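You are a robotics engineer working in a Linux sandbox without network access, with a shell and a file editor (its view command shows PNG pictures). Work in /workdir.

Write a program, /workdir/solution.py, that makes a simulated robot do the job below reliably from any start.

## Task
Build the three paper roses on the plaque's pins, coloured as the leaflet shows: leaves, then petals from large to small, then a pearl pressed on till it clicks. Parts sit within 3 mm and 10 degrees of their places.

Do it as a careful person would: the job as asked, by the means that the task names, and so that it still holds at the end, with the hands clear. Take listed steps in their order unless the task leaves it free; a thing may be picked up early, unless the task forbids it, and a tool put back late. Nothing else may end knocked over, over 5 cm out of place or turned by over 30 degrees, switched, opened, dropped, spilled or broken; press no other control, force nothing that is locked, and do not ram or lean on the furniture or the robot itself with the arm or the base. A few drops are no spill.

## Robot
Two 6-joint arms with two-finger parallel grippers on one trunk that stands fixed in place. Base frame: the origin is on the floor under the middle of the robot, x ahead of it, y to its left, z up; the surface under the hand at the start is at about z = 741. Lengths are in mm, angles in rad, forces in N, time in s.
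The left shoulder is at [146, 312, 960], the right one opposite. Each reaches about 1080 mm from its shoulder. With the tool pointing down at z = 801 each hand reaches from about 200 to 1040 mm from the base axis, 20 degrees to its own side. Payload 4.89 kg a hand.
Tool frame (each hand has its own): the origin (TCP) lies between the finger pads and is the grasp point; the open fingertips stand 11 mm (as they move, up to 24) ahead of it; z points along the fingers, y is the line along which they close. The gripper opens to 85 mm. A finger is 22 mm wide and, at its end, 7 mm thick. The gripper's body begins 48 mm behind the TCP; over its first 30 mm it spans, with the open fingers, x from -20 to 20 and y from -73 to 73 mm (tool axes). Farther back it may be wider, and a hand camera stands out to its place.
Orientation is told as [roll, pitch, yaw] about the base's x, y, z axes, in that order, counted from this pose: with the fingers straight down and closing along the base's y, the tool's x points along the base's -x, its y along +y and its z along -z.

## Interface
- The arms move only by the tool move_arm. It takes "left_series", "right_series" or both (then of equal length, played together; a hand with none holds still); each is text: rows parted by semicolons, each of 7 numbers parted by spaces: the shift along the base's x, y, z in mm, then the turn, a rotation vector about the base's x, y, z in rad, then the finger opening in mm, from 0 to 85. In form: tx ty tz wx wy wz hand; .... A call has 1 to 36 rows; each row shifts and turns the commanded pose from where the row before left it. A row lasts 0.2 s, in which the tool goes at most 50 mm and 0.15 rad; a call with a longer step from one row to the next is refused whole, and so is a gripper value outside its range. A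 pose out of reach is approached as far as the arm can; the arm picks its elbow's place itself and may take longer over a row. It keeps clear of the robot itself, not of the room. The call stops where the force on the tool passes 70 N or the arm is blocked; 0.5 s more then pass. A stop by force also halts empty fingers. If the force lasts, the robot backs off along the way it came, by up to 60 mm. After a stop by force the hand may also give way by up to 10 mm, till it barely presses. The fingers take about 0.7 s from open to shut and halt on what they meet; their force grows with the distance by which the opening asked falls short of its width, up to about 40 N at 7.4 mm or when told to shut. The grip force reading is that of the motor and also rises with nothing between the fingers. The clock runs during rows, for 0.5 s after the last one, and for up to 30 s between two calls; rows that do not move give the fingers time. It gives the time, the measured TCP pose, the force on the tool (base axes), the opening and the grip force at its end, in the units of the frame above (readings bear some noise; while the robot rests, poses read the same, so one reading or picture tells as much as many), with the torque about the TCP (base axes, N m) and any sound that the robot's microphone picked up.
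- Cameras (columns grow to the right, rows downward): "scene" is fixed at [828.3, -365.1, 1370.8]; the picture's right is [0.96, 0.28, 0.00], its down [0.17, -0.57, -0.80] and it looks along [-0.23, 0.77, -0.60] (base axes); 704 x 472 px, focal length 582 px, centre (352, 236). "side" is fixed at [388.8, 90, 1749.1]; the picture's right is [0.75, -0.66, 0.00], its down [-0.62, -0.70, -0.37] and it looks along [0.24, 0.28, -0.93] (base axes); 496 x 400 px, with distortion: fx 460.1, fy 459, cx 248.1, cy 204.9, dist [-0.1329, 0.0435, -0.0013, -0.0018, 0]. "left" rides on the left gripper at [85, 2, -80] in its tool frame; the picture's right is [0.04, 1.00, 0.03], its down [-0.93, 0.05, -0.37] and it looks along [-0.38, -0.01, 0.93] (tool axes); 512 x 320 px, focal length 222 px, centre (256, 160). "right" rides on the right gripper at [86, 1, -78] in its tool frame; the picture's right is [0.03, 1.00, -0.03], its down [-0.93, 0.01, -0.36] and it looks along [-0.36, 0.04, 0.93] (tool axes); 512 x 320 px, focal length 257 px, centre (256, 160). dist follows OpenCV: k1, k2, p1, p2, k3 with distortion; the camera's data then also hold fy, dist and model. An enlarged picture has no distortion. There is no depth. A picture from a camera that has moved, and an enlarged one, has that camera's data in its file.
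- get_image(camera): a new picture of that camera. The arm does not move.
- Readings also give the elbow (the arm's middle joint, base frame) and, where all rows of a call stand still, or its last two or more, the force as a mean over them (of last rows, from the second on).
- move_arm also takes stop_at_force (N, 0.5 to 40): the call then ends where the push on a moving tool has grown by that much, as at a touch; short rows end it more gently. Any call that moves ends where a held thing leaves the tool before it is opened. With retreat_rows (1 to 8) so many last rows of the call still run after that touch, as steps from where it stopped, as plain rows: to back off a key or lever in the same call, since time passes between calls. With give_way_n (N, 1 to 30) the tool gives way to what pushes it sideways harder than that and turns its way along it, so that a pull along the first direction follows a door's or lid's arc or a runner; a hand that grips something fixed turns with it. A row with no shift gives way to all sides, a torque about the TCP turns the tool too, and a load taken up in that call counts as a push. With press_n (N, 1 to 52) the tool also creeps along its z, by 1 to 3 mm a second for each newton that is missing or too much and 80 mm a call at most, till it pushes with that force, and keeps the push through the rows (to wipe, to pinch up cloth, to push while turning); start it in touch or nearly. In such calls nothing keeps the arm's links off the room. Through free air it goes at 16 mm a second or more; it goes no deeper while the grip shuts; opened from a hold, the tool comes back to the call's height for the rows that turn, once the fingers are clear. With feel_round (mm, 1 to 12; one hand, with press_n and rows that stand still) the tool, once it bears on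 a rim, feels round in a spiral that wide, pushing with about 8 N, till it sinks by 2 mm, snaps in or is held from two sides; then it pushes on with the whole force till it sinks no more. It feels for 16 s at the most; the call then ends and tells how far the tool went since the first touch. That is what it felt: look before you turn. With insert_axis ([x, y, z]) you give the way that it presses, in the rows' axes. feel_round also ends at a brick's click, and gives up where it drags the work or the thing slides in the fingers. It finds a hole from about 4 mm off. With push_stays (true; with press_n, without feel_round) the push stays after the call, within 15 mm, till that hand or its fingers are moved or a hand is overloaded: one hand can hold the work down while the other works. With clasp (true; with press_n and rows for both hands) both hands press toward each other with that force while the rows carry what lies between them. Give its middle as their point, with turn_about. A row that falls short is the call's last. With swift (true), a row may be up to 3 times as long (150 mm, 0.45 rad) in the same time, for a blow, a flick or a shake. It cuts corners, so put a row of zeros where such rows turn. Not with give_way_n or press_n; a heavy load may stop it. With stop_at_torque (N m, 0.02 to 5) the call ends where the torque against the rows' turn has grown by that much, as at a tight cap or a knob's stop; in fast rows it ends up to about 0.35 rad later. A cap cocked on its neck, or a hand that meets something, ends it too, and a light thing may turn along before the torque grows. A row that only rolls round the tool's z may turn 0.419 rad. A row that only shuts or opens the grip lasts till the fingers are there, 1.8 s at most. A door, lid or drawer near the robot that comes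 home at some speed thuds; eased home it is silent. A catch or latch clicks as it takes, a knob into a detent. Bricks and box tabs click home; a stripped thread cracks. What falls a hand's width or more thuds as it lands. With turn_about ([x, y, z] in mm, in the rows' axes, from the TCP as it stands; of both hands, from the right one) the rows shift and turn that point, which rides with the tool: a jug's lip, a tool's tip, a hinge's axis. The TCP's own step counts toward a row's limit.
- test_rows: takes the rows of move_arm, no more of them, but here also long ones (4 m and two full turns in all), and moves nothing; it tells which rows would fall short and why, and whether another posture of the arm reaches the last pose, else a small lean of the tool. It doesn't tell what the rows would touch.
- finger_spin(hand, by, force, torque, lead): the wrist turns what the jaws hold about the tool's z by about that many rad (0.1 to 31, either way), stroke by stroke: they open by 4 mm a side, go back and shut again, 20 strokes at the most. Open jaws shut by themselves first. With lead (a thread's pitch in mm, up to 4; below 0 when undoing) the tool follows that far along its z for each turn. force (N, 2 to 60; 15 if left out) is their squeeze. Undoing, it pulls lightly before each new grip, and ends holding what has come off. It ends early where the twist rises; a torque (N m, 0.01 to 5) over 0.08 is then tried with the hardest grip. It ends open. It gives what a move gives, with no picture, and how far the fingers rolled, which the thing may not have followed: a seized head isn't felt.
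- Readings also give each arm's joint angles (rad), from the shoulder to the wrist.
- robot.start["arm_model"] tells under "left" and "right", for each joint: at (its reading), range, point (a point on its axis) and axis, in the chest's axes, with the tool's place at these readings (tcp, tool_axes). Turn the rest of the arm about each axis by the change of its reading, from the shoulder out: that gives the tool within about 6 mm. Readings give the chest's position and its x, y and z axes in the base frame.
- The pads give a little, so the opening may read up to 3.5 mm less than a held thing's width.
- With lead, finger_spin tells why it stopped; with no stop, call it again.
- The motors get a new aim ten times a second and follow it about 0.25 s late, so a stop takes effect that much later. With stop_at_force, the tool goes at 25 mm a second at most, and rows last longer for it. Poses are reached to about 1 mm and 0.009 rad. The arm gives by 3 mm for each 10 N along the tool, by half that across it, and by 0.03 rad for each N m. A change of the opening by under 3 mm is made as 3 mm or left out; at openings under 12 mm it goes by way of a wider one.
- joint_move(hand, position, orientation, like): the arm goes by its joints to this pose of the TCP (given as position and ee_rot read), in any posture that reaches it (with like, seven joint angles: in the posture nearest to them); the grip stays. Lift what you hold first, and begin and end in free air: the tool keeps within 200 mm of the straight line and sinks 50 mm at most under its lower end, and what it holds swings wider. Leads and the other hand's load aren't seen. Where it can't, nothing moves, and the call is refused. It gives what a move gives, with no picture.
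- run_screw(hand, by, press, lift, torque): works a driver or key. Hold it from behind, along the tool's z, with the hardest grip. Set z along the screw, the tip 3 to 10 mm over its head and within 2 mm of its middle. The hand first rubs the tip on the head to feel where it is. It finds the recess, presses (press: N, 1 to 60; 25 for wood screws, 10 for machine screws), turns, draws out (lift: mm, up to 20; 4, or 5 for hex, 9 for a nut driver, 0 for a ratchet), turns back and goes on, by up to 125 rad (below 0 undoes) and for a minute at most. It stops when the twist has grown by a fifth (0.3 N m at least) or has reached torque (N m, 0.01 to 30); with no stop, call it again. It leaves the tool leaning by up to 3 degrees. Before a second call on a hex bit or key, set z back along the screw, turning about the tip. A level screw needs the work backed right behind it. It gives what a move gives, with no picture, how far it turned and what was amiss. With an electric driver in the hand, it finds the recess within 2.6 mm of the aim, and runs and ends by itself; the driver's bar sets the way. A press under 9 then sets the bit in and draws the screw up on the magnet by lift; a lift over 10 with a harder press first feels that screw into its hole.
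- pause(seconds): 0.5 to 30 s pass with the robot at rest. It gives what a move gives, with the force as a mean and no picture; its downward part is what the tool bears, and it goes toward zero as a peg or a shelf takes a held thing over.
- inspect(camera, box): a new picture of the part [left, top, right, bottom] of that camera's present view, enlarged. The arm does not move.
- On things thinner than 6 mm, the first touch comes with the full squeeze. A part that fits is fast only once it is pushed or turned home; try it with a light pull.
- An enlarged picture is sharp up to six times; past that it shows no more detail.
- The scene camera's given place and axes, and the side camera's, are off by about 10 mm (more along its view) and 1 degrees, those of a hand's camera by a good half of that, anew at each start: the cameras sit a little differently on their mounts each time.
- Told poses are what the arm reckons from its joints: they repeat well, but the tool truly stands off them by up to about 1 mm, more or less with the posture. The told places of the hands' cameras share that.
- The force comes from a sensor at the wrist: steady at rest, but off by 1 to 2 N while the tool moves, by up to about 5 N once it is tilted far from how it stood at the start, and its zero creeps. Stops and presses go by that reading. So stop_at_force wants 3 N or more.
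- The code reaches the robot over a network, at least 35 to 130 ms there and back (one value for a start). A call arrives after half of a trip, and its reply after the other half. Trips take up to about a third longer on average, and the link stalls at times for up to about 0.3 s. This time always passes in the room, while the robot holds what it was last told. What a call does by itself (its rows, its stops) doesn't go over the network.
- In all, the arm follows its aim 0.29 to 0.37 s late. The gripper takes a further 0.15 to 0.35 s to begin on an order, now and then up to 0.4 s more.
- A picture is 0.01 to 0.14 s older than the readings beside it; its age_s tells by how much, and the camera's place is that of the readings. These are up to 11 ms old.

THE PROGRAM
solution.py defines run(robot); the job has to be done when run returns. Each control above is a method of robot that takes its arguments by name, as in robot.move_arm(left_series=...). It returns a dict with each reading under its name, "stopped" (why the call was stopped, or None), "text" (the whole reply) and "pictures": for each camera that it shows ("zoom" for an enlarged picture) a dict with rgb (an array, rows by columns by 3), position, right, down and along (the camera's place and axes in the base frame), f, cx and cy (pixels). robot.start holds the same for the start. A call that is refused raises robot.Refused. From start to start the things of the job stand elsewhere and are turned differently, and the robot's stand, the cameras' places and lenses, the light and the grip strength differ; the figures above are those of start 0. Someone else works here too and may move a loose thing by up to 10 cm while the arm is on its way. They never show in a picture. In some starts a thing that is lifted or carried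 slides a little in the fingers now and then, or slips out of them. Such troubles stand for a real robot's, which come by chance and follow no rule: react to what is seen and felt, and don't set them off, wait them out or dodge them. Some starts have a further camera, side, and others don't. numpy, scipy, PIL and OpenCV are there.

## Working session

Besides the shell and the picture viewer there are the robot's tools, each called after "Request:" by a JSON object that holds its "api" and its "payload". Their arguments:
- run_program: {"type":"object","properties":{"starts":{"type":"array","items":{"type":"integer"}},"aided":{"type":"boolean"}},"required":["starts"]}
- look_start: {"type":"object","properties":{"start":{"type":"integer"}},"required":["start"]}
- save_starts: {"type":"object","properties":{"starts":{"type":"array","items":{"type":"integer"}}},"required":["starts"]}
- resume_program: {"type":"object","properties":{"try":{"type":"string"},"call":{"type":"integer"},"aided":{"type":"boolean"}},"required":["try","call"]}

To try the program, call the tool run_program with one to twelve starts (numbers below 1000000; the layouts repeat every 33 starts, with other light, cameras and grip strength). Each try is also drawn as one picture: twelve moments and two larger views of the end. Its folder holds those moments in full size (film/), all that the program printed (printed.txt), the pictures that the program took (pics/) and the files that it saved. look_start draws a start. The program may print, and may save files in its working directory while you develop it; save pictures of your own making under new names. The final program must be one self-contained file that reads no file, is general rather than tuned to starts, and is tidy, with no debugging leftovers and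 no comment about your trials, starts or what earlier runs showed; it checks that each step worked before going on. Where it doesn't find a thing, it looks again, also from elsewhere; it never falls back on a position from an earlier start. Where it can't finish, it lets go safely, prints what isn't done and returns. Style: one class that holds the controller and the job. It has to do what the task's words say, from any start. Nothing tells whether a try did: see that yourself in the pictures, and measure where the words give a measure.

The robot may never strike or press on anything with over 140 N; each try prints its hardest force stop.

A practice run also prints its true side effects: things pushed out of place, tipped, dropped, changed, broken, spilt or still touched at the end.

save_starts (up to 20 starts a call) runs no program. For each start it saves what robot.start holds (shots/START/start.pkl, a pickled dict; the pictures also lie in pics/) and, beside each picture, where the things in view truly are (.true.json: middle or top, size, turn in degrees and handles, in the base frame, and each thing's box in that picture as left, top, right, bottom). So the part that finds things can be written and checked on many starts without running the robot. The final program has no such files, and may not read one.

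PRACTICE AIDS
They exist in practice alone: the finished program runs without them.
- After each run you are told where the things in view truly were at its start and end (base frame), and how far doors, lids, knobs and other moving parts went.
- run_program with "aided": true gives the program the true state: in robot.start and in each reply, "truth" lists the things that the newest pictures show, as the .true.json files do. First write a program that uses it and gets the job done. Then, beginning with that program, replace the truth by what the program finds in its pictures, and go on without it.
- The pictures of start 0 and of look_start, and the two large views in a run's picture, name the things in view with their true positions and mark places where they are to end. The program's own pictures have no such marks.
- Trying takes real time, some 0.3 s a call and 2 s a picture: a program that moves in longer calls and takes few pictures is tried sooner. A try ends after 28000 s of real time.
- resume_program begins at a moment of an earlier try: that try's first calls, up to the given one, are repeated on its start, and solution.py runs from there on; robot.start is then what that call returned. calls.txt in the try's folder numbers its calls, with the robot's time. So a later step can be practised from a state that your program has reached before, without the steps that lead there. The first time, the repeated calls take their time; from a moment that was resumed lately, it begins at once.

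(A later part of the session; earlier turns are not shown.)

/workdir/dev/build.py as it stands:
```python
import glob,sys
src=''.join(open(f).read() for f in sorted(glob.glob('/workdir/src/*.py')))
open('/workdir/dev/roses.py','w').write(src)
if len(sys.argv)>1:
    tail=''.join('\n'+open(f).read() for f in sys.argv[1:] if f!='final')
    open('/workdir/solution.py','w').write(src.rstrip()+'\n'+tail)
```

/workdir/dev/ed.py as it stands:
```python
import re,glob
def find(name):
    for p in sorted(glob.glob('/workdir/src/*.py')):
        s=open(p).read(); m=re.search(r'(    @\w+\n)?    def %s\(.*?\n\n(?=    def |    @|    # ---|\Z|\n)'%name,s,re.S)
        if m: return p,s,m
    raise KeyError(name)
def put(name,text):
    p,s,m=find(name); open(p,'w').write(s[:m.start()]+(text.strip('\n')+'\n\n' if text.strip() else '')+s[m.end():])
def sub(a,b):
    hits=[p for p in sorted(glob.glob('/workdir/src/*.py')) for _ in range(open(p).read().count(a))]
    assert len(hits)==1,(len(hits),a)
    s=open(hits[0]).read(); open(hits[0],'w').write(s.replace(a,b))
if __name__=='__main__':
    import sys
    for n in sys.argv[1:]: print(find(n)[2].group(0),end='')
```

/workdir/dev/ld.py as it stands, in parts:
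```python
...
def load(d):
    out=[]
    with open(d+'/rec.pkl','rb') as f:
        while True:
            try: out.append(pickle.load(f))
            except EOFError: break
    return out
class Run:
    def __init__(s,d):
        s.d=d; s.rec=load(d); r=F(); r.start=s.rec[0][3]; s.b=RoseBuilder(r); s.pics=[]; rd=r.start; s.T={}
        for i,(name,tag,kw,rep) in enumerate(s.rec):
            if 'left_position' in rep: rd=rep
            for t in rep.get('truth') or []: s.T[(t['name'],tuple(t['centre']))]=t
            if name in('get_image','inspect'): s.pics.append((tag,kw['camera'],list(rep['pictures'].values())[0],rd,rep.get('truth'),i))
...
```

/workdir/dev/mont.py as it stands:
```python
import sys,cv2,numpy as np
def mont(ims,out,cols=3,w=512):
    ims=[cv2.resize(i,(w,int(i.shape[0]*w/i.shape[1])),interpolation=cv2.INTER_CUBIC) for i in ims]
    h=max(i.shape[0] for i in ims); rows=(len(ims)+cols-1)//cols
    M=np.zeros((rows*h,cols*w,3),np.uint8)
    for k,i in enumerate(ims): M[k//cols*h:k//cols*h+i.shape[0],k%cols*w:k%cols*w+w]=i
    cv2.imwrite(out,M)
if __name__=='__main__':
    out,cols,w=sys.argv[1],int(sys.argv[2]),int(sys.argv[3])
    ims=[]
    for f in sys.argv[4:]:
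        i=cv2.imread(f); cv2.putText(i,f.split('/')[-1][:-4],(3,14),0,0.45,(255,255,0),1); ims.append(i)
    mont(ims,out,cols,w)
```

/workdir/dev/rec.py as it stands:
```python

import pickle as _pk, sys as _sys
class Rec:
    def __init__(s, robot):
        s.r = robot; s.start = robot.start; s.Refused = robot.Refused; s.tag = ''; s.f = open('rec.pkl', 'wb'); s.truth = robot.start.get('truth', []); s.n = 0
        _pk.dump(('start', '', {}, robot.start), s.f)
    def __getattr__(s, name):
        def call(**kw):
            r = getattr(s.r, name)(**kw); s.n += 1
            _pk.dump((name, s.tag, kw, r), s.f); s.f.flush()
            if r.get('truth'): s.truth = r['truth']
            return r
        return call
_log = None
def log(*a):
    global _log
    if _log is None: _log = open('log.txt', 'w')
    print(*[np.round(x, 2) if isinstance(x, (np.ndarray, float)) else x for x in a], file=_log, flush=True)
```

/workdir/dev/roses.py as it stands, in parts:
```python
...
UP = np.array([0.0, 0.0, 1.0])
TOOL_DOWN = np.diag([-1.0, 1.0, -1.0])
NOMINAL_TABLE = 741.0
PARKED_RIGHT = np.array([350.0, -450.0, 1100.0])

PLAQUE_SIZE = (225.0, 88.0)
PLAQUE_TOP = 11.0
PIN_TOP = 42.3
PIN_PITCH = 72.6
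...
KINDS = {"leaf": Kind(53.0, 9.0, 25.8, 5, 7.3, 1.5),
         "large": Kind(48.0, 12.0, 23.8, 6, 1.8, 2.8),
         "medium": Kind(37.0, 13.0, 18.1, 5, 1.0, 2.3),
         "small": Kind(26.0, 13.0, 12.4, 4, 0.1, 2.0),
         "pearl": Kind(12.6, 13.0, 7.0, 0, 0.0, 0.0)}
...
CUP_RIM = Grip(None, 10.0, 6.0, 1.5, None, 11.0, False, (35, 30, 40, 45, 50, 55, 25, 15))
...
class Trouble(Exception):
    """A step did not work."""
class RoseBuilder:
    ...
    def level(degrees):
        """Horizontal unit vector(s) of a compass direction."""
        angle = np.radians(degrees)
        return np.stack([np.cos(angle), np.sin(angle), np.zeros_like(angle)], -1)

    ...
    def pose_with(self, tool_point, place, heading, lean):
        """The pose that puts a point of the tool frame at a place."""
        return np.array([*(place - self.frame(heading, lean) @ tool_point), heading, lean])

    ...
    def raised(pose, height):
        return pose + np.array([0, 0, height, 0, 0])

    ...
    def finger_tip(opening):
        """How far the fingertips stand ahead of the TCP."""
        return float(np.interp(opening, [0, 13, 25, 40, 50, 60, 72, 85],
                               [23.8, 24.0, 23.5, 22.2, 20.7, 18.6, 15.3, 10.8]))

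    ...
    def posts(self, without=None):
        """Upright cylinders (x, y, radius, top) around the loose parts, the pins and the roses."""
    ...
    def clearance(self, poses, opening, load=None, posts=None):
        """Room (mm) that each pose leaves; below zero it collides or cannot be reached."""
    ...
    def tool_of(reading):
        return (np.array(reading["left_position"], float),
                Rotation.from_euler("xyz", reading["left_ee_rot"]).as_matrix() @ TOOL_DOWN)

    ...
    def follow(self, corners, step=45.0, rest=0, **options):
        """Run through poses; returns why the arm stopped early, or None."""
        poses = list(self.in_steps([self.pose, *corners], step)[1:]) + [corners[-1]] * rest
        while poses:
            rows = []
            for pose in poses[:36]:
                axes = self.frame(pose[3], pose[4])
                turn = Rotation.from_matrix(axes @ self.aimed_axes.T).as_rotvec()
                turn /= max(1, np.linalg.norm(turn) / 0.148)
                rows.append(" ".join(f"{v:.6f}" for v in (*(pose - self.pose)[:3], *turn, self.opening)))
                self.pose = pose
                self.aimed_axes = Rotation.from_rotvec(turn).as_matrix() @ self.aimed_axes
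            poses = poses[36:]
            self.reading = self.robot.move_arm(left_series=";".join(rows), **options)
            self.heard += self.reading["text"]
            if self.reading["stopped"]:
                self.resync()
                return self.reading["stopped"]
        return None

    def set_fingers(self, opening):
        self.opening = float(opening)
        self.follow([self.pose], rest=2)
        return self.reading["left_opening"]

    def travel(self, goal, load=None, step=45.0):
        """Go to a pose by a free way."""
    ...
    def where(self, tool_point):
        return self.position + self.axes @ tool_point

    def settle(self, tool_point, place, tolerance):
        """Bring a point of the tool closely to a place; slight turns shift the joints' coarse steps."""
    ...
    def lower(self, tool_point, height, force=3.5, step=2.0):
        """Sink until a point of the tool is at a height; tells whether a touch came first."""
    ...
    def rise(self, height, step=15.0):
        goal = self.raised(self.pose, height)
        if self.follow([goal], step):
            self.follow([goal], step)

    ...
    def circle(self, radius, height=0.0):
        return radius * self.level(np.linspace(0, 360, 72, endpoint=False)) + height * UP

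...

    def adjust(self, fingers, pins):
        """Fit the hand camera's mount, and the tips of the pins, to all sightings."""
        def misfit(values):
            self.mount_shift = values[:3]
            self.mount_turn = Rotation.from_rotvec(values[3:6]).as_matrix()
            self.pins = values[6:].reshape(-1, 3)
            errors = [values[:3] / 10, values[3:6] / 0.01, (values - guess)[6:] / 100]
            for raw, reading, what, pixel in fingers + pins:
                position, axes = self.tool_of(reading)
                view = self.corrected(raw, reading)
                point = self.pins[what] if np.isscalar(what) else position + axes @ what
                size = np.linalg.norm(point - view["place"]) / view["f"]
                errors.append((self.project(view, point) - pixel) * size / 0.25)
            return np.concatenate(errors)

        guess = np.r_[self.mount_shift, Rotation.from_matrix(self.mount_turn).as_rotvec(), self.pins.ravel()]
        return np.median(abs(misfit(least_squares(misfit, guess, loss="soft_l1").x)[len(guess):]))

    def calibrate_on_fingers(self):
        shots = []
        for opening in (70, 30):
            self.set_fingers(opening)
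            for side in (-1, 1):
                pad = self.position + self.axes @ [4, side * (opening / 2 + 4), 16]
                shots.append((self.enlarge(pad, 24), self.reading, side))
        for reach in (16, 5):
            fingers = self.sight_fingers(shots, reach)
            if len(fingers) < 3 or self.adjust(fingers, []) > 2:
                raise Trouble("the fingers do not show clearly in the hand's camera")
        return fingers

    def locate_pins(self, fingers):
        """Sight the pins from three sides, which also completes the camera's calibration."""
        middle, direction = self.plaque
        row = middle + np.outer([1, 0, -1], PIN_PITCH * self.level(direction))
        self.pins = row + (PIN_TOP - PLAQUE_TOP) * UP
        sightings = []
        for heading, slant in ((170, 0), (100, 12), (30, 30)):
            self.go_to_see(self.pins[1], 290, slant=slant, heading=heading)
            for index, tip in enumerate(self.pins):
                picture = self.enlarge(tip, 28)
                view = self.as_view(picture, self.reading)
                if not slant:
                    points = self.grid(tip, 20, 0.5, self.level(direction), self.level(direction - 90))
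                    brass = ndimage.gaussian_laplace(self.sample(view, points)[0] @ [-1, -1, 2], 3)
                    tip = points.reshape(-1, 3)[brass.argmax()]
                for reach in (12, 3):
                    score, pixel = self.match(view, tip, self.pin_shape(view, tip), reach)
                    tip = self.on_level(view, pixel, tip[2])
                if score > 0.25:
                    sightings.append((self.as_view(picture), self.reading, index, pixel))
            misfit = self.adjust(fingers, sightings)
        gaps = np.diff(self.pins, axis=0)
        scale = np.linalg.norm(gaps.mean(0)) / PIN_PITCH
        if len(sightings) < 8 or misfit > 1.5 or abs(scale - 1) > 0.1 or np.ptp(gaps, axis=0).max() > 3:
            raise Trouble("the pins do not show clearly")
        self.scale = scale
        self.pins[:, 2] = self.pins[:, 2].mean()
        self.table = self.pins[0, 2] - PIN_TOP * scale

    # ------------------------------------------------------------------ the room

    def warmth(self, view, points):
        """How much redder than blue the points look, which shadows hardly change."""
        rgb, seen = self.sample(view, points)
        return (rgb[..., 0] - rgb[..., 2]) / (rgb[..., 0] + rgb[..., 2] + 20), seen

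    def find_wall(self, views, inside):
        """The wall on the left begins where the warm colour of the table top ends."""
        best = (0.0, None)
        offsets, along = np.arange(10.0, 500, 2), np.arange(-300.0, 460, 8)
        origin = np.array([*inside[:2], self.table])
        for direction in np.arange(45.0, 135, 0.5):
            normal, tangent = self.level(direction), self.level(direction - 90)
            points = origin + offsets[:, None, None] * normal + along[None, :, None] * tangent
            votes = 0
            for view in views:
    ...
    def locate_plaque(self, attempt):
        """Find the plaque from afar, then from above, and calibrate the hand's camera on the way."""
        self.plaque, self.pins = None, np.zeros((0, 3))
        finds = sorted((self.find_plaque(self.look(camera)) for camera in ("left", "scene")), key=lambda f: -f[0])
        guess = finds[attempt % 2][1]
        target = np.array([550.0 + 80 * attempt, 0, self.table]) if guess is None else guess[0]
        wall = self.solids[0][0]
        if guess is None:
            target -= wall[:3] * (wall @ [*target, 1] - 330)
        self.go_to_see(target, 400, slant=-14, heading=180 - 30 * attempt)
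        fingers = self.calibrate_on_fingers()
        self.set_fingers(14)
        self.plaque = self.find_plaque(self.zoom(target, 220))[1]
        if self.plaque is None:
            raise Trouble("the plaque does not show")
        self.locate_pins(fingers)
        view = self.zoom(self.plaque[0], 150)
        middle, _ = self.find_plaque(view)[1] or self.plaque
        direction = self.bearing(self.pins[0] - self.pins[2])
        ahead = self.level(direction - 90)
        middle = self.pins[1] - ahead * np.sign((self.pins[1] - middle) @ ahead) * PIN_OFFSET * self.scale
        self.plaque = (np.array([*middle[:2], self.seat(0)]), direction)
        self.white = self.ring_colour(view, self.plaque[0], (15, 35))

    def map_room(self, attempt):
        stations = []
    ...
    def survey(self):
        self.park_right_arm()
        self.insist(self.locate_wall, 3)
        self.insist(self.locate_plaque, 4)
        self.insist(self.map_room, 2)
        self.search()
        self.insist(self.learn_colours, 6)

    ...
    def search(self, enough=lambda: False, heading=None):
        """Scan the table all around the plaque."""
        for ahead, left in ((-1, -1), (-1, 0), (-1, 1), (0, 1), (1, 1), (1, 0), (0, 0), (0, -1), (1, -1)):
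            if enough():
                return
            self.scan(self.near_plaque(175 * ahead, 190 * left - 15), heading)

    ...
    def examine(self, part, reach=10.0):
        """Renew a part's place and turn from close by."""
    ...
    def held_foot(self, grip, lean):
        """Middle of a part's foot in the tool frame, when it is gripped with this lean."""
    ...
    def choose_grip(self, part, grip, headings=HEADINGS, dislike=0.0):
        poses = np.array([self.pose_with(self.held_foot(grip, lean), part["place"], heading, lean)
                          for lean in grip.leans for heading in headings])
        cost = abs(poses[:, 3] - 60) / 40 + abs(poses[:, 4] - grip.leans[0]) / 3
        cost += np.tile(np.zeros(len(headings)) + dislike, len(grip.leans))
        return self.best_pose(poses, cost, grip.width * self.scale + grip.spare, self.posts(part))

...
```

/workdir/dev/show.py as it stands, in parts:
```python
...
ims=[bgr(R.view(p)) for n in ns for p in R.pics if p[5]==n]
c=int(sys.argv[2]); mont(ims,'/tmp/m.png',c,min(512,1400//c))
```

```bash
cd /workdir && cat > /tmp/t2.py <<'E'
import re,glob,numpy as np
for f in sorted(glob.glob('/workdir/runs/022_start[1-5]/log.txt')):
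    for blk in open(f).read().split('=====')[1:]:
        if 'leaf' not in blk.split('\n')[0]: continue
        g=re.search(r'choose_grip .*-> \[(.*?)\]',blk); e=re.search(r'examine \{leaf green \[.*?\] (\S+)\} -> None TRUE leaf  \[(.*?)\] yaw (\S+)',blk)
        if not e: continue
        h,l=map(float,g.group(1).split()[3:]); s=re.search(r'0.35 -> None err \[(.*?)\]',blk); lo=re.search(r'3 0.50 -> True err (\S+)',blk); sf=re.findall(r'set_fingers \S+ -> \S+ (\S+ \S+)',blk)
        a=np.array([np.cos(np.radians(h)),np.sin(np.radians(h))]); sh=re.search(r'sight_held leaf (\[.*?\]) 8 -> (\[.*?\]).* tilt (\d+)',blk)
        print(f[-9],h,l,'yawrel %3d'%((float(e.group(3))-h)%72),'true %.1f'%(np.array(e.group(2).split()[:2],float)@a),'settle %.1f'%(np.array(s.group(1).split()[:2],float)@a) if s else '',lo and lo.group(1),sf[:2],sh and sh.groups(),'FAIL' if 'TROUBLE' in blk else '')
E
python3 /tmp/t2.py
```

```text
1 60.0 40.0 yawrel  20 true 0.4 settle -0.4 5.11 ['16.6 0.0N', '9.4 0.0N'] None FAIL
1 60.0 40.0 yawrel  36 true 0.6 settle 0.2 5.23 ['17.3 0.1N', '13.0 10.3N'] ('[-12.7 0.0 27.3]', '[-12.6 -0.8 27.4]', '1') 
1 40.0 40.0 yawrel  62 true 0.9 settle -0.2 4.88 ['17.3 0.1N', '13.0 11.1N'] ('[-12.6 0.0 26.9]', '[-12.1 -0.5 27.4]', '0') 
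1 60.0 40.0 yawrel  22 true 0.4 settle 0.2 5.16 ['16.9 0.1N', '9.7 0.3N'] None FAIL
1 60.0 40.0 yawrel  20 true 0.5 settle -0.1 4.96 ['16.6 0.1N', '10.1 0.1N'] None FAIL
1 60.0 40.0 yawrel  19 true 0.1 settle -0.2 4.80 ['16.6 0.0N', '10.1 0.0N'] None FAIL
1 60.0 40.0 yawrel  19 true 0.0 settle -0.2 4.90 ['16.9 0.2N', '13.3 0.0N'] None FAIL
2 60.0 45.0 yawrel  64 true -0.9 settle -0.2 5.48 ['16.7 0.0N', '13.3 11.3N'] ('[-13.1 0.0 27.4]', '[-13.0 -0.1 27.5]', '1') 
2 80.0 40.0 yawrel  43 true -0.3 settle -0.4 5.56 ['17.7 0.1N', '13.3 12.1N'] ('[-12.8 -0.0 27.6]', '[-12.5 0.5 27.9]', '2') 
2 60.0 40.0 yawrel  59 true 0.1 settle 0.0 5.16 ['17.7 0.1N', '12.7 12.6N'] ('[-12.8 0.0 27.2]', '[-12.6 -0.0 27.3]', '0') 
3 60.0 40.0 yawrel  63 true 0.5 settle -0.1 5.66 ['17.5 0.0N', '13.2 18.2N'] ('[-13.0 -0.0 27.6]', '[-12.6 -0.4 27.9]', '0') 
3 70.0 40.0 yawrel  31 true 0.5 settle -0.1 5.43 ['16.8 0.1N', '13.2 16.4N'] ('[-12.8 -0.0 27.5]', '[-12.6 -0.0 27.6]', '0') 
3 120.0 40.0 yawrel  32 true 0.5 settle -0.0 5.40 ['17.5 0.1N', '13.2 18.6N'] ('[-12.9 0.0 27.4]', '[-12.9 0.3 27.3]', '1') 
4 70.0 40.0 yawrel  23 true -0.1 settle 0.1 3.16 ['16.3 0.1N', '9.6 0.9N'] None FAIL
4 60.0 40.0 yawrel  58 true -0.3 settle -0.3 None ['16.8 0.0N', '9.6 0.1N'] None FAIL
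4 60.0 40.0 yawrel  57 true -0.7 settle -0.1 3.21 ['16.3 0.0N', '12.5 10.9N'] ('[-11.3 0.0 25.8]', '[-10.7 -0.1 26.3]', '0') 
4 60.0 40.0 yawrel   1 true -0.8 settle 0.3 3.52 ['16.8 0.0N', '12.5 14.9N'] ('[-11.9 -0.0 25.7]', '[-11.1 0.2 26.4]', '3') 
4 120.0 40.0 yawrel  42 true 0.5 settle 0.0 2.97 ['16.1 0.0N', '9.1 0.0N'] None FAIL
4 90.0 40.0 yawrel   4 true 0.2 settle -0.2 3.20 ['16.1 0.0N', '12.5 13.5N'] ('[-11.2 0.0 25.9]', '[-10.8 -0.2 26.3]', '0') 
5 60.0 40.0 yawrel  41 true 0.6 settle 0.0 4.40 ['16.8 0.1N', '7.6 0.8N'] None FAIL
5 60.0 40.0 yawrel  36 true 0.6 settle -0.5 4.53 ['16.4 0.0N', '12.8 15.9N'] ('[-12.4 0.0 26.7]', '[-12.2 -0.7 26.8]', '0') 
5 20.0 40.0 yawrel  58 true 0.5 settle 0.2 4.32 ['17.2 0.1N', '12.4 14.7N'] ('[-12.0 0.0 26.7]', '[-12.2 -0.6 26.5]', '0') 
5 60.0 40.0 yawrel  45 true 0.3 settle 0.3 4.23 ['16.4 0.0N', '10.0 0.0N'] None FAIL
5 60.0 40.0 yawrel  46 true 0.4 settle 0.0 4.50 ['16.8 0.1N', '8.0 2.0N'] None FAIL
5 60.0 40.0 yawrel  39 true -0.1 settle -0.3 4.43 ['16.8 0.1N', '9.6 0.0N'] None FAIL
5 60.0 40.0 yawrel  45 true 0.7 settle -0.1 4.40 ['16.4 0.0N', '12.4 0.6N'] None FAIL
```

```bash
cd /workdir && cat > /tmp/t3.py <<'E'
import re,glob,numpy as np
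for f in sorted(glob.glob('/workdir/runs/02[02]_start[0-5]/log.txt')):
    out=[]
    for blk in open(f).read().split('=====')[1:]:
        k=blk.split('\n')[0].split()[-1]
        if k in('leaf','pearl'): continue
        sf=re.findall(r'set_fingers (\S+) -> \S+ (\S+ \S+)',blk); p=re.search(r' pick .* (\S+ \S+N)',blk)
        if len(sf)>1: out.append('%s %.1f>%s'%(k[0],float(sf[1][0]),sf[1][1]))
    print(f[-9],' | '.join(out))
for f in sorted(glob.glob('/workdir/runs/02[02]_start[0-5]/log.txt')):
    out=[]
    for blk in open(f).read().split('=====')[1:]:
        if 'leaf' not in blk.split('\n')[0]: continue
        g=re.search(r'choose_grip .*-> \[(.*?)\]',blk); e=re.search(r'examine \{leaf green \[.*?\] (\S+)\} -> None TRUE leaf  \[(.*?)\] yaw (\S+)',blk)
        if not e: continue
        h,l=map(float,g.group(1).split()[3:]); y=(float(e.group(3))-h)%360
        out.append('%d%s'%(y,'F' if 'TROUBLE' in blk else ''))
    print(out)
E
python3 /tmp/t3.py
```

```text
0 l 42.1>48.1 22.2N | l 42.1>46.4 14.6N | l 42.1>47.2 18.6N | m 31.1>36.7 22.1N | m 31.1>36.5 18.9N | m 31.1>36.7 22.8N | s 20.1>25.1 19.0N | s 20.1>25.1 19.5N | s 20.1>25.1 19.4N
1 l 42.0>46.8 17.2N | l 42.0>48.2 18.8N | m 31.0>35.6 17.0N | m 31.0>36.4 17.9N | s 20.0>25.9 18.9N | s 20.0>25.9 18.7N
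2 l 42.8>48.0 15.2N | l 42.8>48.7 17.7N | l 42.8>48.4 18.0N | m 31.6>37.2 14.9N | m 31.6>36.9 15.3N | m 31.6>36.9 14.6N | s 20.5>25.7 14.9N | s 20.5>26.0 17.0N | s 20.5>26.0 18.7N
3 l 44.0>48.8 22.5N | l 44.0>47.9 22.2N | l 44.0>47.9 20.5N | m 32.5>37.0 24.6N | m 32.5>36.3 20.6N | m 32.5>35.6 12.8N | s 21.1>26.1 24.0N | s 21.1>25.7 26.0N | s 21.1>26.1 25.8N
4 l 40.4>46.1 19.4N | l 40.4>47.3 22.7N | l 40.4>45.6 18.6N | m 29.8>34.8 19.2N | m 29.8>34.8 15.2N | m 29.8>35.3 18.6N | s 19.1>24.5 18.9N | s 19.1>24.7 18.3N | s 19.1>25.2 22.7N
5 l 41.6>48.4 38.5N | l 41.6>48.8 38.6N | m 30.7>36.0 26.5N | m 30.7>36.0 24.1N | s 19.8>24.8 23.4N | s 19.8>24.8 24.3N
['35', '146', '266F', '270']
['92F', '36', '206', '94F', '92F', '91F', '91F']
['352', '187', '203']
['207', '247', '104']
['95F', '346F', '345', '217', '42F', '76']
['41F', '252', '202', '45F', '46F', '39F', '45F']
```

```bash
cd /workdir && python3 - <<'E'
import sys; sys.path.insert(0,'dev')
from ed import *
sub('''    def adjust(self, fingers, pins):
        """Fit the hand camera's mount, and the tips of the pins, to all sightings."""''','''    def adjust(self, sightings, height=None):
        """Fit the hand camera's mount, and the tips of the pins, to sightings and a felt height."""''')
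sub('''            for raw, reading, what, pixel in fingers + pins:''','''            if height is not None:
                errors.append((self.pins[:, 2] - height) / 0.15)
            for raw, reading, what, pixel in sightings:''')
sub('self.adjust(fingers, []) > 2','self.adjust(fingers) > 2')
sub('self.adjust(fingers, sightings)','self.adjust(fingers + sightings)')
sub('''        self.table = self.pins[0, 2] - PIN_TOP * scale
''','''        self.table = self.pins[0, 2] - PIN_TOP * scale
        return sightings

    def feel_plaque(self, sightings):
        """Touch the plaque lightly, which tells all heights better than pictures do."""
        middle, direction = self.plaque
        spot = middle + 1.5 * (middle - self.pins[1]) * [1, 1, 0] - PIN_PITCH / 2 * self.level(direction)
        corner = np.array([-11.0, 0, self.finger_tip(self.opening)])
        self.travel(self.pose_with(corner, spot + 10 * UP, direction, 35))
        if not self.lower(corner, spot[2] - 8, 3, 0.6):
            raise Trouble("the plaque is not felt")
        top = self.where(corner)[2] + TOUCH_GIVE
        self.rise(50)
        self.adjust(sightings, top + (PIN_TOP - PLAQUE_TOP) * self.scale)
        self.scale = np.linalg.norm(self.pins[0] - self.pins[2]) / (2 * PIN_PITCH)
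        self.table = top - PLAQUE_TOP * self.scale
        self.pins[:, 2] = self.table + PIN_TOP * self.scale
''')
sub('''        self.locate_pins(fingers)
''','''        pins = self.locate_pins(fingers)
''')
sub('''self.plaque[0], (15, 35))
''','''self.plaque[0], (15, 35))
        self.feel_plaque(fingers + pins)
''')
sub('''NOMINAL_TABLE = 741.0
''','''NOMINAL_TABLE = 741.0
TOUCH_GIVE = 0.0
''')
E
cat > dev/x_cup.py <<'E'
def run(robot):
    b = RoseBuilder(Rec(robot)); b.survey()
    log('pins', b.pins)
    for part in [p for p in b.parts if p['kind'] in ('large', 'medium', 'small') and p['score'] > 0.25]:
        grip = CUP_RIM._replace(width=KINDS[part['kind']].width); w = grip.width * b.scale
        try:
            pose = b.choose_grip(part, grip); foot = b.held_foot(grip, pose[4]); b.opening = w + 10
            b.travel(b.raised(pose, 32)); b.examine(part)
        except Trouble: continue
        b.settle(foot, part['place'] + 20 * UP, 0.8); b.lower(foot, part['place'][2], step=4)
        hs = [h for h in pose[3] + np.arange(-18, 19, 3) if b.clearance(b.pose_with(foot, part['place'], h, pose[4]), w + 10, posts=b.posts(part))[0] > 0] or [pose[3]]
        out = []; b.heard = ''
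        for mode in ['t'] * 8 + [3] * 8 + [4.5] * 8 + [6] * 8 + [8] * 5 + [w] * 3:
            b.opening = w + 10; b.follow([b.pose], rest=2)
            b.follow([b.pose_with(foot, part['place'], b.random.choice(hs), pose[4])], rest=1)
            if mode == 't': b.opening = w + 0.5; b.follow([b.pose], rest=2)
            b.opening = w - (3.5 if mode == 't' else mode); b.follow([b.pose], rest=2)
            out.append('%s:%.1f/%.0f' % (str(mode)[:3], b.reading['left_opening'] - w, b.reading['left_gripper_force']))
            if 'crack' in b.heard: break
        log('CUP', part['kind'], 'CRACK' if 'crack' in b.heard else 'ok', len(out), *out)
        b.set_fingers(w + 10); b.rise(50)
E
python3 dev/build.py dev/rec.py dev/trace.py dev/x_cup.py
```

```text
(no output)
```

Request:
{"api": "run_program", "payload": {"starts": [3,4,5], "aided": true}}

```text
start 3: the program ran to its end; ended at 1457 s after 946 calls; force stops 0; side effects: petals yellow broken; petals purple broken; petals pink broken; petals yellow broken; petals purple broken; petals pink broken; picture: runs/023_start3/film.png
truly, at the start (base frame, mm): leaf ring middle [405.0, 283.0, 739.0], turned -43.0 degrees; leaf ring middle [584.0, 549.0, 739.0], turned -93.0 degrees; leaf ring middle [359.0, 439.0, 739.0], turned -136.0 degrees; large petal cup middle [787.0, 300.0, 740.0], turned 92.0 degrees; large petal cup middle [443.0, 398.0, 740.0], turned -44.0 degrees; large petal cup middle [708.0, 299.0, 740.0], turned -144.0 degrees; medium petal cup middle [671.0, 534.0, 740.0], turned -166.0 degrees; medium petal cup middle [718.0, 468.0, 740.0], turned 140.0 degrees; medium petal cup middle [617.0, 34.0, 740.0], turned -100.0 degrees; small petal cup middle [511.0,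 463.0, 741.0], turned -26.0 degrees; small petal cup middle [725.0, 186.0, 741.0], turned -10.0 degrees; small petal cup middle [397.0, 169.0, 741.0], turned 37.0 degrees; pearl stud middle [532.0, 66.0, 740.0], turned 158.0 degrees; pearl stud middle [791.0, 168.0, 740.0], turned 147.0 degrees; pearl stud middle [709.0, 62.0, 740.0], turned 18.0 degrees; short shop wall middle [610.0, -55.0, 776.0], turned -93.0 degrees
truly, at the end (base frame, mm): leaf ring middle [405.0, 283.0, 739.0], turned -43.0 degrees; leaf ring middle [584.0, 549.0, 739.0], turned -93.0 degrees; leaf ring middle [359.0, 439.0, 739.0], turned -136.0 degrees; large petal cup middle [820.0, 323.0, 740.0], turned 109.0 degrees; large petal cup middle [443.0, 399.0, 740.0], turned -45.0 degrees; large petal cup middle [711.0, 302.0, 740.0], turned -143.0 degrees; medium petal cup middle [671.0, 536.0, 740.0], turned -166.0 degrees; medium petal cup middle [719.0, 468.0, 740.0], turned 140.0 degrees; medium petal cup middle [615.0, 35.0, 740.0], turned -102.0 degrees; small petal cup middle [510.0, 464.0, 741.0], turned -28.0 degrees; small petal cup middle [725.0, 188.0, 741.0], turned -9.0 degrees; small petal cup middle [397.0, 171.0, 741.0], turned 40.0 degrees; pearl stud middle [532.0, 66.0, 740.0], turned 158.0 degrees; pearl stud middle [791.0, 168.0, 740.0], turned 147.0 degrees; pearl stud middle [709.0, 62.0, 740.0], turned 18.0 degrees; door plaque middle [564.0, 312.0, 756.0], turned -89.0 degrees

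start 4: the program ran to its end; ended at 1958 s after 1277 calls; force stops 0; side effects: petals yellow broken; petals purple broken; picture: runs/023_start4/film.png
truly, at the start (base frame, mm): leaf ring middle [834.0, 371.0, 737.0], turned 165.0 degrees; leaf ring middle [725.0, 544.0, 737.0], turned 46.0 degrees; leaf ring middle [976.0, 368.0, 737.0], turned -83.0 degrees; large petal cup middle [608.0, 217.0, 738.0], turned -160.0 degrees; large petal cup middle [940.0, 245.0, 738.0], turned 16.0 degrees; large petal cup middle [840.0, 228.0, 738.0], turned -98.0 degrees; medium petal cup middle [897.0, 425.0, 739.0], turned -113.0 degrees; medium petal cup middle [899.0, 332.0, 739.0], turned 134.0 degrees; medium petal cup middle [593.0, 467.0, 739.0], turned 65.0 degrees; small petal cup middle [713.0, 155.0, 739.0], turned 76.0 degrees; small petal cup middle [661.0, 340.0, 739.0], turned 71.0 degrees; small petal cup middle [785.0, 90.0, 739.0], turned -129.0 degrees; pearl stud middle [903.0, 479.0, 738.0], turned -88.0 degrees; pearl stud middle [841.0, 498.0, 738.0], turned -84.0 degrees; pearl stud middle [640.0, 70.0, 738.0], turned 103.0 degrees; street lamp middle [623.0, -47.0, 781.0], turned -133.0 degrees
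truly, at the end (base frame, mm): leaf ring middle [834.0, 371.0, 737.0], turned 165.0 degrees; leaf ring middle [725.0, 544.0, 737.0], turned 46.0 degrees; leaf ring middle [976.0, 368.0, 737.0], turned -83.0 degrees; large petal cup middle [613.0, 219.0, 738.0], turned -167.0 degrees; large petal cup middle [941.0, 246.0, 738.0], turned 18.0 degrees; large petal cup middle [875.0, 241.0, 738.0], turned -81.0 degrees; medium petal cup middle [914.0, 453.0, 739.0], turned -105.0 degrees; medium petal cup middle [900.0, 334.0, 739.0], turned 140.0 degrees; medium petal cup middle [593.0, 465.0, 739.0], turned 67.0 degrees; small petal cup middle [713.0, 157.0, 739.0], turned 71.0 degrees; small petal cup middle [661.0, 343.0, 739.0], turned 73.0 degrees; small petal cup middle [785.0, 91.0, 739.0], turned -131.0 degrees; pearl stud middle [905.0, 479.0, 738.0], turned -8.0 degrees; pearl stud middle [841.0, 498.0, 738.0], turned -84.0 degrees; pearl stud middle [640.0, 70.0, 738.0], turned 103.0 degrees; shop sign middle [679.0, 13.0, 755.0], turned -133.0 degrees

start 5: the program ran to its end; ended at 1880 s after 1271 calls; force stops 0; side effects: petals pink broken; petals yellow broken; petals purple broken; picture: runs/023_start5/film.png
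truly, at the start (base frame, mm): leaf ring middle [595.0, 186.0, 741.0], turned 101.0 degrees; leaf ring middle [899.0, 326.0, 741.0], turned -48.0 degrees; leaf ring middle [909.0, -74.0, 741.0], turned -138.0 degrees; large petal cup middle [616.0, 287.0, 742.0], turned 160.0 degrees; large petal cup middle [758.0, -72.0, 742.0], turned 109.0 degrees; large petal cup middle [802.0, 351.0, 742.0], turned 112.0 degrees; medium petal cup middle [723.0, 376.0, 743.0], turned 125.0 degrees; medium petal cup middle [578.0, 47.0, 743.0], turned -40.0 degrees; medium petal cup middle [671.0, 344.0, 743.0], turned 77.0 degrees; small petal cup middle [852.0, -84.0, 743.0], turned -180.0 degrees; small petal cup middle [869.0, 235.0, 743.0], turned 33.0 degrees; small petal cup middle [822.0, 116.0, 743.0], turned -80.0 degrees; pearl stud middle [823.0, -36.0, 743.0], turned -60.0 degrees; pearl stud middle [690.0, -6.0, 743.0], turned 132.0 degrees; pearl stud middle [652.0, 118.0, 743.0], turned 74.0 degrees; short shop wall middle [736.0, -201.0, 779.0], turned -130.0 degrees
truly, at the end (base frame, mm): leaf ring middle [595.0, 186.0, 741.0], turned 101.0 degrees; leaf ring middle [899.0, 326.0, 741.0], turned -48.0 degrees; leaf ring middle [909.0, -74.0, 741.0], turned -138.0 degrees; large petal cup middle [616.0, 290.0, 742.0], turned 161.0 degrees; large petal cup middle [789.0, -44.0, 742.0], turned 170.0 degrees; large petal cup middle [810.0, 389.0, 742.0], turned 116.0 degrees; medium petal cup middle [724.0, 379.0, 743.0], turned 123.0 degrees; medium petal cup middle [578.0, 49.0, 743.0], turned -40.0 degrees; medium petal cup middle [671.0, 346.0, 743.0], turned 75.0 degrees; small petal cup middle [853.0, -80.0, 743.0], turned 177.0 degrees; small petal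 cup middle [868.0, 236.0, 743.0], turned 34.0 degrees; small petal cup middle [821.0, 117.0, 743.0], turned -83.0 degrees; pearl stud middle [823.0, -36.0, 743.0], turned -60.0 degrees; pearl stud middle [690.0, -6.0, 743.0], turned 132.0 degrees; pearl stud middle [652.0, 118.0, 743.0], turned 74.0 degrees; door plaque middle [733.0, 155.0, 757.0], turned -101.0 degrees
```

```bash
cd /workdir && grep -hE "survey|^CUP" runs/023_start*/log.txt | awk '/survey/{print; next} {s=""; for(i=5;i<=NF;i++) if (i<8 || i>NF-2 || i==13 || i==14 || i==21) s=s" "$i; print $2,$3,$4,s}'
```

```text
79 survey -> None (np.float64(734.9), np.float64(1.036), ['pink', 'yellow', 'purple'])
medium CRACK 13  t:-0.7/16 t:-0.3/18 t:-0.3/16 3:-0.3/8 3:-0.7/8 3:-0.3/13 3:6.9/0
large CRACK 8  t:-0.2/17 t:-1.8/9 t:-0.5/18 t:-1.2/6 t:5.7/0
large CRACK 34  t:0.5/18 t:-0.9/13 t:-0.5/16 3:-0.5/12 3:-1.2/9 4.5:-2.2/14 8:-3.8/23 8:-2.8/25
medium CRACK 9  t:-0.3/14 t:-0.7/14 t:-0.7/14 t:-0.7/10 3:-0.3/0
small CRACK 38  t:-0.2/15 t:-0.2/20 t:-0.2/19 3:-0.2/12 3:-0.8/8 4.5:-0.5/22 8:-2.1/28 26.:-3.8/44
medium CRACK 33  t:-0.3/18 t:-0.3/18 t:-0.7/15 3:-0.0/12 3:-1.0/6 4.5:-0.7/20 6:-1.3/26 8:-3.0/25
large ok 40  t:-1.2/10 t:-0.2/18 t:0.5/15 3:-1.8/4 3:-0.2/12 4.5:-1.8/12 49.:-49.7/34 49.:-49.7/37
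small CRACK 33  t:-0.2/18 t:-0.5/13 t:-0.2/19 3:0.2/12 3:0.2/14 4.5:-0.5/23 6:-1.8/22 8:-2.5/26
small CRACK 38  t:-0.2/19 t:-0.8/14 t:-0.8/12 3:-0.8/12 3:-0.2/15 4.5:-0.2/25 8:-2.1/28 26.:-4.8/45
79 survey -> None (np.float64(733.5), np.float64(0.97), ['pink', 'yellow', 'purple'])
large ok 40  t:0.9/18 t:-0.3/19 t:-0.5/17 3:1.4/18 3:1.4/19 4.5:1.4/22 46.:-46.6/31 46.:-46.6/28
medium CRACK 38  t:0.6/14 t:-0.6/9 t:0.6/13 3:0.6/11 3:0.1/7 4.5:0.1/15 8:-0.4/24 35.:-5.2/39
large ok 40  t:0.2/17 t:1.4/18 t:0.7/18 3:0.9/18 3:1.4/19 4.5:0.9/18 46.:-0.3/39 46.:-1.5/38
large ok 40  t:-1.0/17 t:0.9/18 t:0.7/19 3:-0.5/17 3:0.9/18 4.5:1.4/20 46.:0.9/39 46.:0.9/39
medium CRACK 39  t:0.6/13 t:-1.1/8 t:-0.6/8 3:0.1/8 3:-0.6/6 4.5:-0.6/11 35.:-1.8/36 35.:-3.0/35
small ok 40  t:-0.0/10 t:-0.7/7 t:-0.5/10 3:-0.7/7 3:-0.0/9 4.5:-0.5/12 25.:-1.7/38 25.:-0.7/39
small ok 40  t:-0.7/8 t:-0.7/8 t:-0.0/12 3:-0.5/9 3:-0.7/7 4.5:0.5/15 25.:-0.5/39 25.:-0.0/39
medium ok 40  t:0.1/13 t:0.1/14 t:-0.6/9 3:0.6/10 3:-0.6/5 4.5:0.6/15 35.:-35.9/31 35.:-35.9/31
small ok 40  t:-0.7/8 t:0.5/11 t:-0.0/11 3:-0.0/7 3:0.5/9 4.5:-0.0/14 25.:-1.2/39 25.:-1.7/39
79 survey -> None (np.float64(737.1), np.float64(0.992), ['pink', 'yellow', 'purple'])
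large ok 40  t:0.4/20 t:0.8/20 t:1.6/24 3:1.6/19 3:0.8/18 4.5:1.2/31 47.:1.2/40 47.:0.4/40
medium CRACK 38  t:-1.1/10 t:0.1/18 t:0.1/17 3:0.1/17 3:-0.3/10 4.5:0.1/22 8:-3.1/24 36.:-4.3/40
small ok 40  t:-1.0/14 t:0.2/17 t:0.2/18 3:-0.6/10 3:0.2/15 4.5:-0.2/21 25.:-1.4/40 25.:-1.4/40
large ok 40  t:-0.4/18 t:1.6/22 t:-0.4/18 3:0.8/17 3:1.6/22 4.5:0.8/26 47.:-47.6/30 47.:-47.6/27
large ok 40  t:-0.8/18 t:-0.0/18 t:-0.0/17 3:1.6/22 3:0.4/17 4.5:-0.0/24 47.:-47.6/32 47.:-47.6/29
medium CRACK 38  t:-0.7/12 t:-0.7/12 t:-0.7/13 3:0.1/15 3:-1.1/10 4.5:-1.5/18 8:-2.3/30 36.:-3.9/40
medium CRACK 38  t:-0.3/12 t:0.1/16 t:0.1/18 3:-0.3/13 3:-0.3/12 4.5:-0.3/23 8:-2.3/30 36.:-3.1/37
small ok 40  t:0.2/18 t:0.2/18 t:-0.2/16 3:0.2/14 3:-0.2/13 4.5:-1.0/17 25.:-2.2/40 25.:-2.2/40
small ok 40  t:0.2/18 t:0.2/16 t:0.2/19 3:-1.0/7 3:-0.6/11 4.5:-0.6/21 25.:-1.4/40 25.:-1.4/40
```

```bash
cd /workdir && grep -E "!!|^CUP" runs/023_start3/log.txt | cut -c1-260 | head -30; python3 - <<'E'
import sys; sys.path.insert(0,'/workdir/dev')
from ld import *
rec=load('/workdir/runs/023_start3'); k=0
for i,(n,t,kw,r) in enumerate(rec):
    if 'crack' in r.get('text',''):
        k+=1
        if k in(1,2,4):
            for j in range(i-3,i+3):
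                q=rec[j][3]
                if 'left_opening' in q: print(j,q['time'],rec[j][2].get('left_series','').split()[-1],q['left_opening'],q['left_gripper_force'],q['left_wrist_force'],q['stopped'],'CRACK' if 'crack' in q['text'] else '')
            print()
E
```

```text
131    !! stopped in row 2 (left hand): the held thing left the tool; the commanded pose is now the measured o ['heard: crack'] [-1.5, 1.0, 1.3] 45.2
CUP medium CRACK 13 t:-0.7/16 t:-0.3/18 t:-0.3/16 t:-1.3/10 t:-1.3/10 t:-0.0/18 t:-0.7/16 t:-2.0/7 3:-0.3/8 3:-0.7/8 3:-0.3/13 3:-0.3/13 3:6.9/0
161    !! stopped in row 2 (left hand): the held thing left the tool; the commanded pose is now the measured o [] [1.6, 1.8, -0.7] 46.5
169    !! stopped in row 2 (left hand): the held thing left the tool; the commanded pose is now the measured o ['heard: crack, crack'] [1.6, 1.4, -1.2] 55.4
CUP large CRACK 8 t:-0.2/17 t:-1.8/9 t:-0.5/18 t:-1.2/11 t:-1.2/9 t:-3.2/2 t:-1.2/6 t:5.7/0
285    !!  ['heard: crack'] [0.1, -0.4, -1.8] 46.9
CUP large CRACK 34 t:0.5/18 t:-0.9/13 t:-0.5/16 t:-0.9/8 t:-0.2/18 t:-0.5/13 t:-0.2/17 t:-0.2/17 3:-0.5/12 3:-1.2/9 3:-1.2/4 3:-1.2/5 3:-0.2/16 3:-1.2/6 3:-0.5/12 3:0.5/15 4.5:-2.2/14 4.5:-1.8/16 4.5:-0.2/21 4.5:-1.8/12 4.5:-0.9/20 4.5:-0.9/17 4.5:-1.2/17 4.5:
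327    !! stopped in row 2 (left hand): the held thing left the tool; the commanded pose is now the measured o ['heard: crack'] [1.0, 0.2, -2.1] 38.0
CUP medium CRACK 9 t:-0.3/14 t:-0.7/14 t:-0.7/14 t:-0.7/14 t:-2.0/6 t:-0.7/14 t:-2.0/6 t:-0.7/10 3:-0.3/0
456    !!  ['heard: crack'] [0.5, -0.2, -1.5] 23.1
CUP small CRACK 38 t:-0.2/15 t:-0.2/20 t:-0.2/19 t:-0.5/13 t:-0.5/13 t:-0.5/12 t:-0.2/19 t:-0.2/18 3:-0.2/12 3:-0.8/8 3:-0.2/16 3:-0.5/8 3:-0.2/12 3:-0.5/8 3:-0.5/8 3:-0.2/10 4.5:-0.5/22 4.5:-0.5/22 4.5:-0.2/25 4.5:-0.5/22 4.5:-0.5/21 4.5:-0.2/25 4.5:-0.2/26 4
569    !!  ['heard: crack'] [1.0, 2.1, 2.6] 35.3
CUP medium CRACK 33 t:-0.3/18 t:-0.3/18 t:-0.7/15 t:-0.3/14 t:-0.0/18 t:-0.3/17 t:-1.3/12 t:-1.0/13 3:-0.0/12 3:-1.0/6 3:-0.7/13 3:-0.0/18 3:-0.3/11 3:0.6/13 3:-0.0/16 3:-0.3/13 4.5:-0.7/20 4.5:-0.3/24 4.5:-1.0/17 4.5:-0.7/18 4.5:-0.3/22 4.5:-0.7/18 4.5:-0.7/2
CUP large ok 40 t:-1.2/10 t:-0.2/18 t:0.5/15 t:-0.2/19 t:-1.8/10 t:-0.2/18 t:-0.5/13 t:-1.2/7 3:-1.8/4 3:-0.2/12 3:-0.2/12 3:-1.2/5 3:-0.9/5 3:-0.2/14 3:-1.2/5 3:-0.9/5 4.5:-1.8/12 4.5:-0.2/21 4.5:-0.9/18 4.5:-1.8/17 4.5:-1.8/8 4.5:-1.8/12 4.5:-2.2/11 4.5:-2.2
816    !!  ['heard: crack'] [1.4, 2.1, -0.9] 24.4
CUP small CRACK 33 t:-0.2/18 t:-0.5/13 t:-0.2/19 t:-0.2/18 t:-0.2/18 t:-0.2/15 t:-0.5/14 t:-0.2/20 3:0.2/12 3:0.2/14 3:0.2/15 3:-0.2/15 3:-0.8/8 3:-0.2/14 3:0.2/16 3:-0.2/12 4.5:-0.5/23 4.5:-0.2/21 4.5:-0.2/24 4.5:-0.2/23 4.5:-0.2/22 4.5:-0.5/21 4.5:-0.8/17 4.
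944    !!  ['heard: crack'] [0.3, -0.1, -1.2] 22.1
CUP small CRACK 38 t:-0.2/19 t:-0.8/14 t:-0.8/12 t:-0.8/12 t:-0.2/20 t:0.2/18 t:-0.2/18 t:-0.8/12 3:-0.8/12 3:-0.2/15 3:-0.5/13 3:0.2/16 3:0.2/12 3:0.2/14 3:-0.5/11 3:-0.2/12 4.5:-0.2/25 4.5:-0.5/24 4.5:-0.5/21 4.5:-0.2/25 4.5:-0.2/23 4.5:-0.2/25 4.5:-0.5/23 4
128 184.8 35.346201 38.0 13.4 [-1.5, 1.7, 4.4] None 
129 186.3 48.346201 48.8 0.0 [-1.2, 1.7, 1.8] None 
130 187.8 48.346201 48.8 0.0 [-1.6, 0.8, 1.2] None 
131 189.9 35.346201 45.2 0.2 [-1.5, 1.0, 1.3] stopped in row 2 (left hand): the held thing left the tool; the commanded pose is now the measured one CRACK
132 191.7 48.346201 48.5 0.0 [-2.2, 0.9, 1.5] None 
133 193.2 48.346201 48.5 0.1 [-1.8, 0.8, 1.3] None 

166 244.1 59.746422 59.7 0.1 [1.5, 1.1, -1.4] None 
167 245.2 59.746422 59.7 0.1 [1.4, 1.4, -1.5] None 
168 246.8 50.246422 50.8 0.2 [1.7, 1.2, -1.3] None 
169 249.4 46.246422 55.4 0.1 [1.6, 1.4, -1.2] stopped in row 2 (left hand): the held thing left the tool; the commanded pose is now the measured one CRACK
170 250.6 59.746422 60.4 0.1 [1.6, 1.2, -1.3] None 
171 252.1 59.746422 60.4 0.1 [1.7, 0.9, -1.5] None 

324 489.7 34.846201 37.6 10.3 [0.5, 0.8, -1.3] None 
325 491.2 48.346201 48.8 0.0 [0.5, 0.8, -1.2] None 
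326 492.6 48.346201 48.8 0.0 [0.8, 0.2, -1.7] None 
327 494.9 35.346201 38.0 0.1 [1.0, 0.2, -2.1] stopped in row 2 (left hand): the held thing left the tool; the commanded pose is now the measured one CRACK
328 496.7 48.346201 48.8 0.0 [1.0, 0.3, -1.6] None 
329 498.3 48.346201 48.8 0.0 [0.6, 0.4, -1.9] None 
```

```bash
cd /workdir && cat > /tmp/t4.py <<'E'
import sys; sys.path.insert(0,'/workdir/dev')
from ld import *
img=np.full((900,1350,3),255,np.uint8)
for si,s in enumerate((3,4,5)):
    rec=load(f'/workdir/runs/023_start{s}'); st=pickle.load(open(f'/workdir/runs/023_start{s}/state.pkl','rb')); cur=None
    for i,(n,t,kw,r) in enumerate(rec):
        if i<80: continue
        if 'left_position' in r: rd=r
        if t=='fit' or (n=='inspect'):
            cur=min([x for x in r['truth'] if 'petal' in x['name']],key=lambda x:np.linalg.norm(np.array(x['centre'][:2])-rd['left_position'][:2])); k=cur['name'].split()[0]; w=KINDS[k].width*st['scale']
        if n=='move_arm' and cur:
            ask=float(kw['left_series'].split()[-1])-w
            if -6.5<ask<-1:
                h=np.degrees(Rotation.from_euler('xyz',r['left_ee_rot']).as_matrix()[:,1]); h=np.degrees(np.arctan2(h[1],h[0]))
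                rel=(h-cur['yaw'])%72; o=r['left_opening']-w; ki=['large','medium','small'].index(k)
                p=(int(ki*450+10+rel*6),int(si*300+90-np.clip(o,-4,1.8)*48)); bad='crack' in r['text'] or r['stopped']
                cv2.circle(img,p,8 if bad else 3,(0,0,255) if bad else (int(255-r['left_gripper_force']*6),int(r['left_gripper_force']*6),0),-1)
                if bad: print(s,k,i,round(rel,1),round(o,1),'crack' in r['text'])
for x in range(3):
    for d in range(0,73,18): cv2.line(img,(x*450+10+d*6,0),(x*450+10+d*6,900),(0,0,0) if d%72==0 else (200,200,200))
    cv2.line(img,(0,x*300+90),(1350,x*300+90),(150,150,150))
cv2.imwrite('/tmp/m.png',cv2.resize(img,None,fx=0.75,fy=0.75,interpolation=cv2.INTER_AREA))
E
python3 /tmp/t4.py
```

```text
3 medium 131 15.9 6.9 True
3 large 161 56.1 -3.2 False
3 large 169 41.2 5.7 True
3 medium 327 51.9 -0.3 True
4 large 166 33.8 -6.3 False
4 large 175 16.2 -8.7 False
5 large 688 37.1 -8.0 False
```

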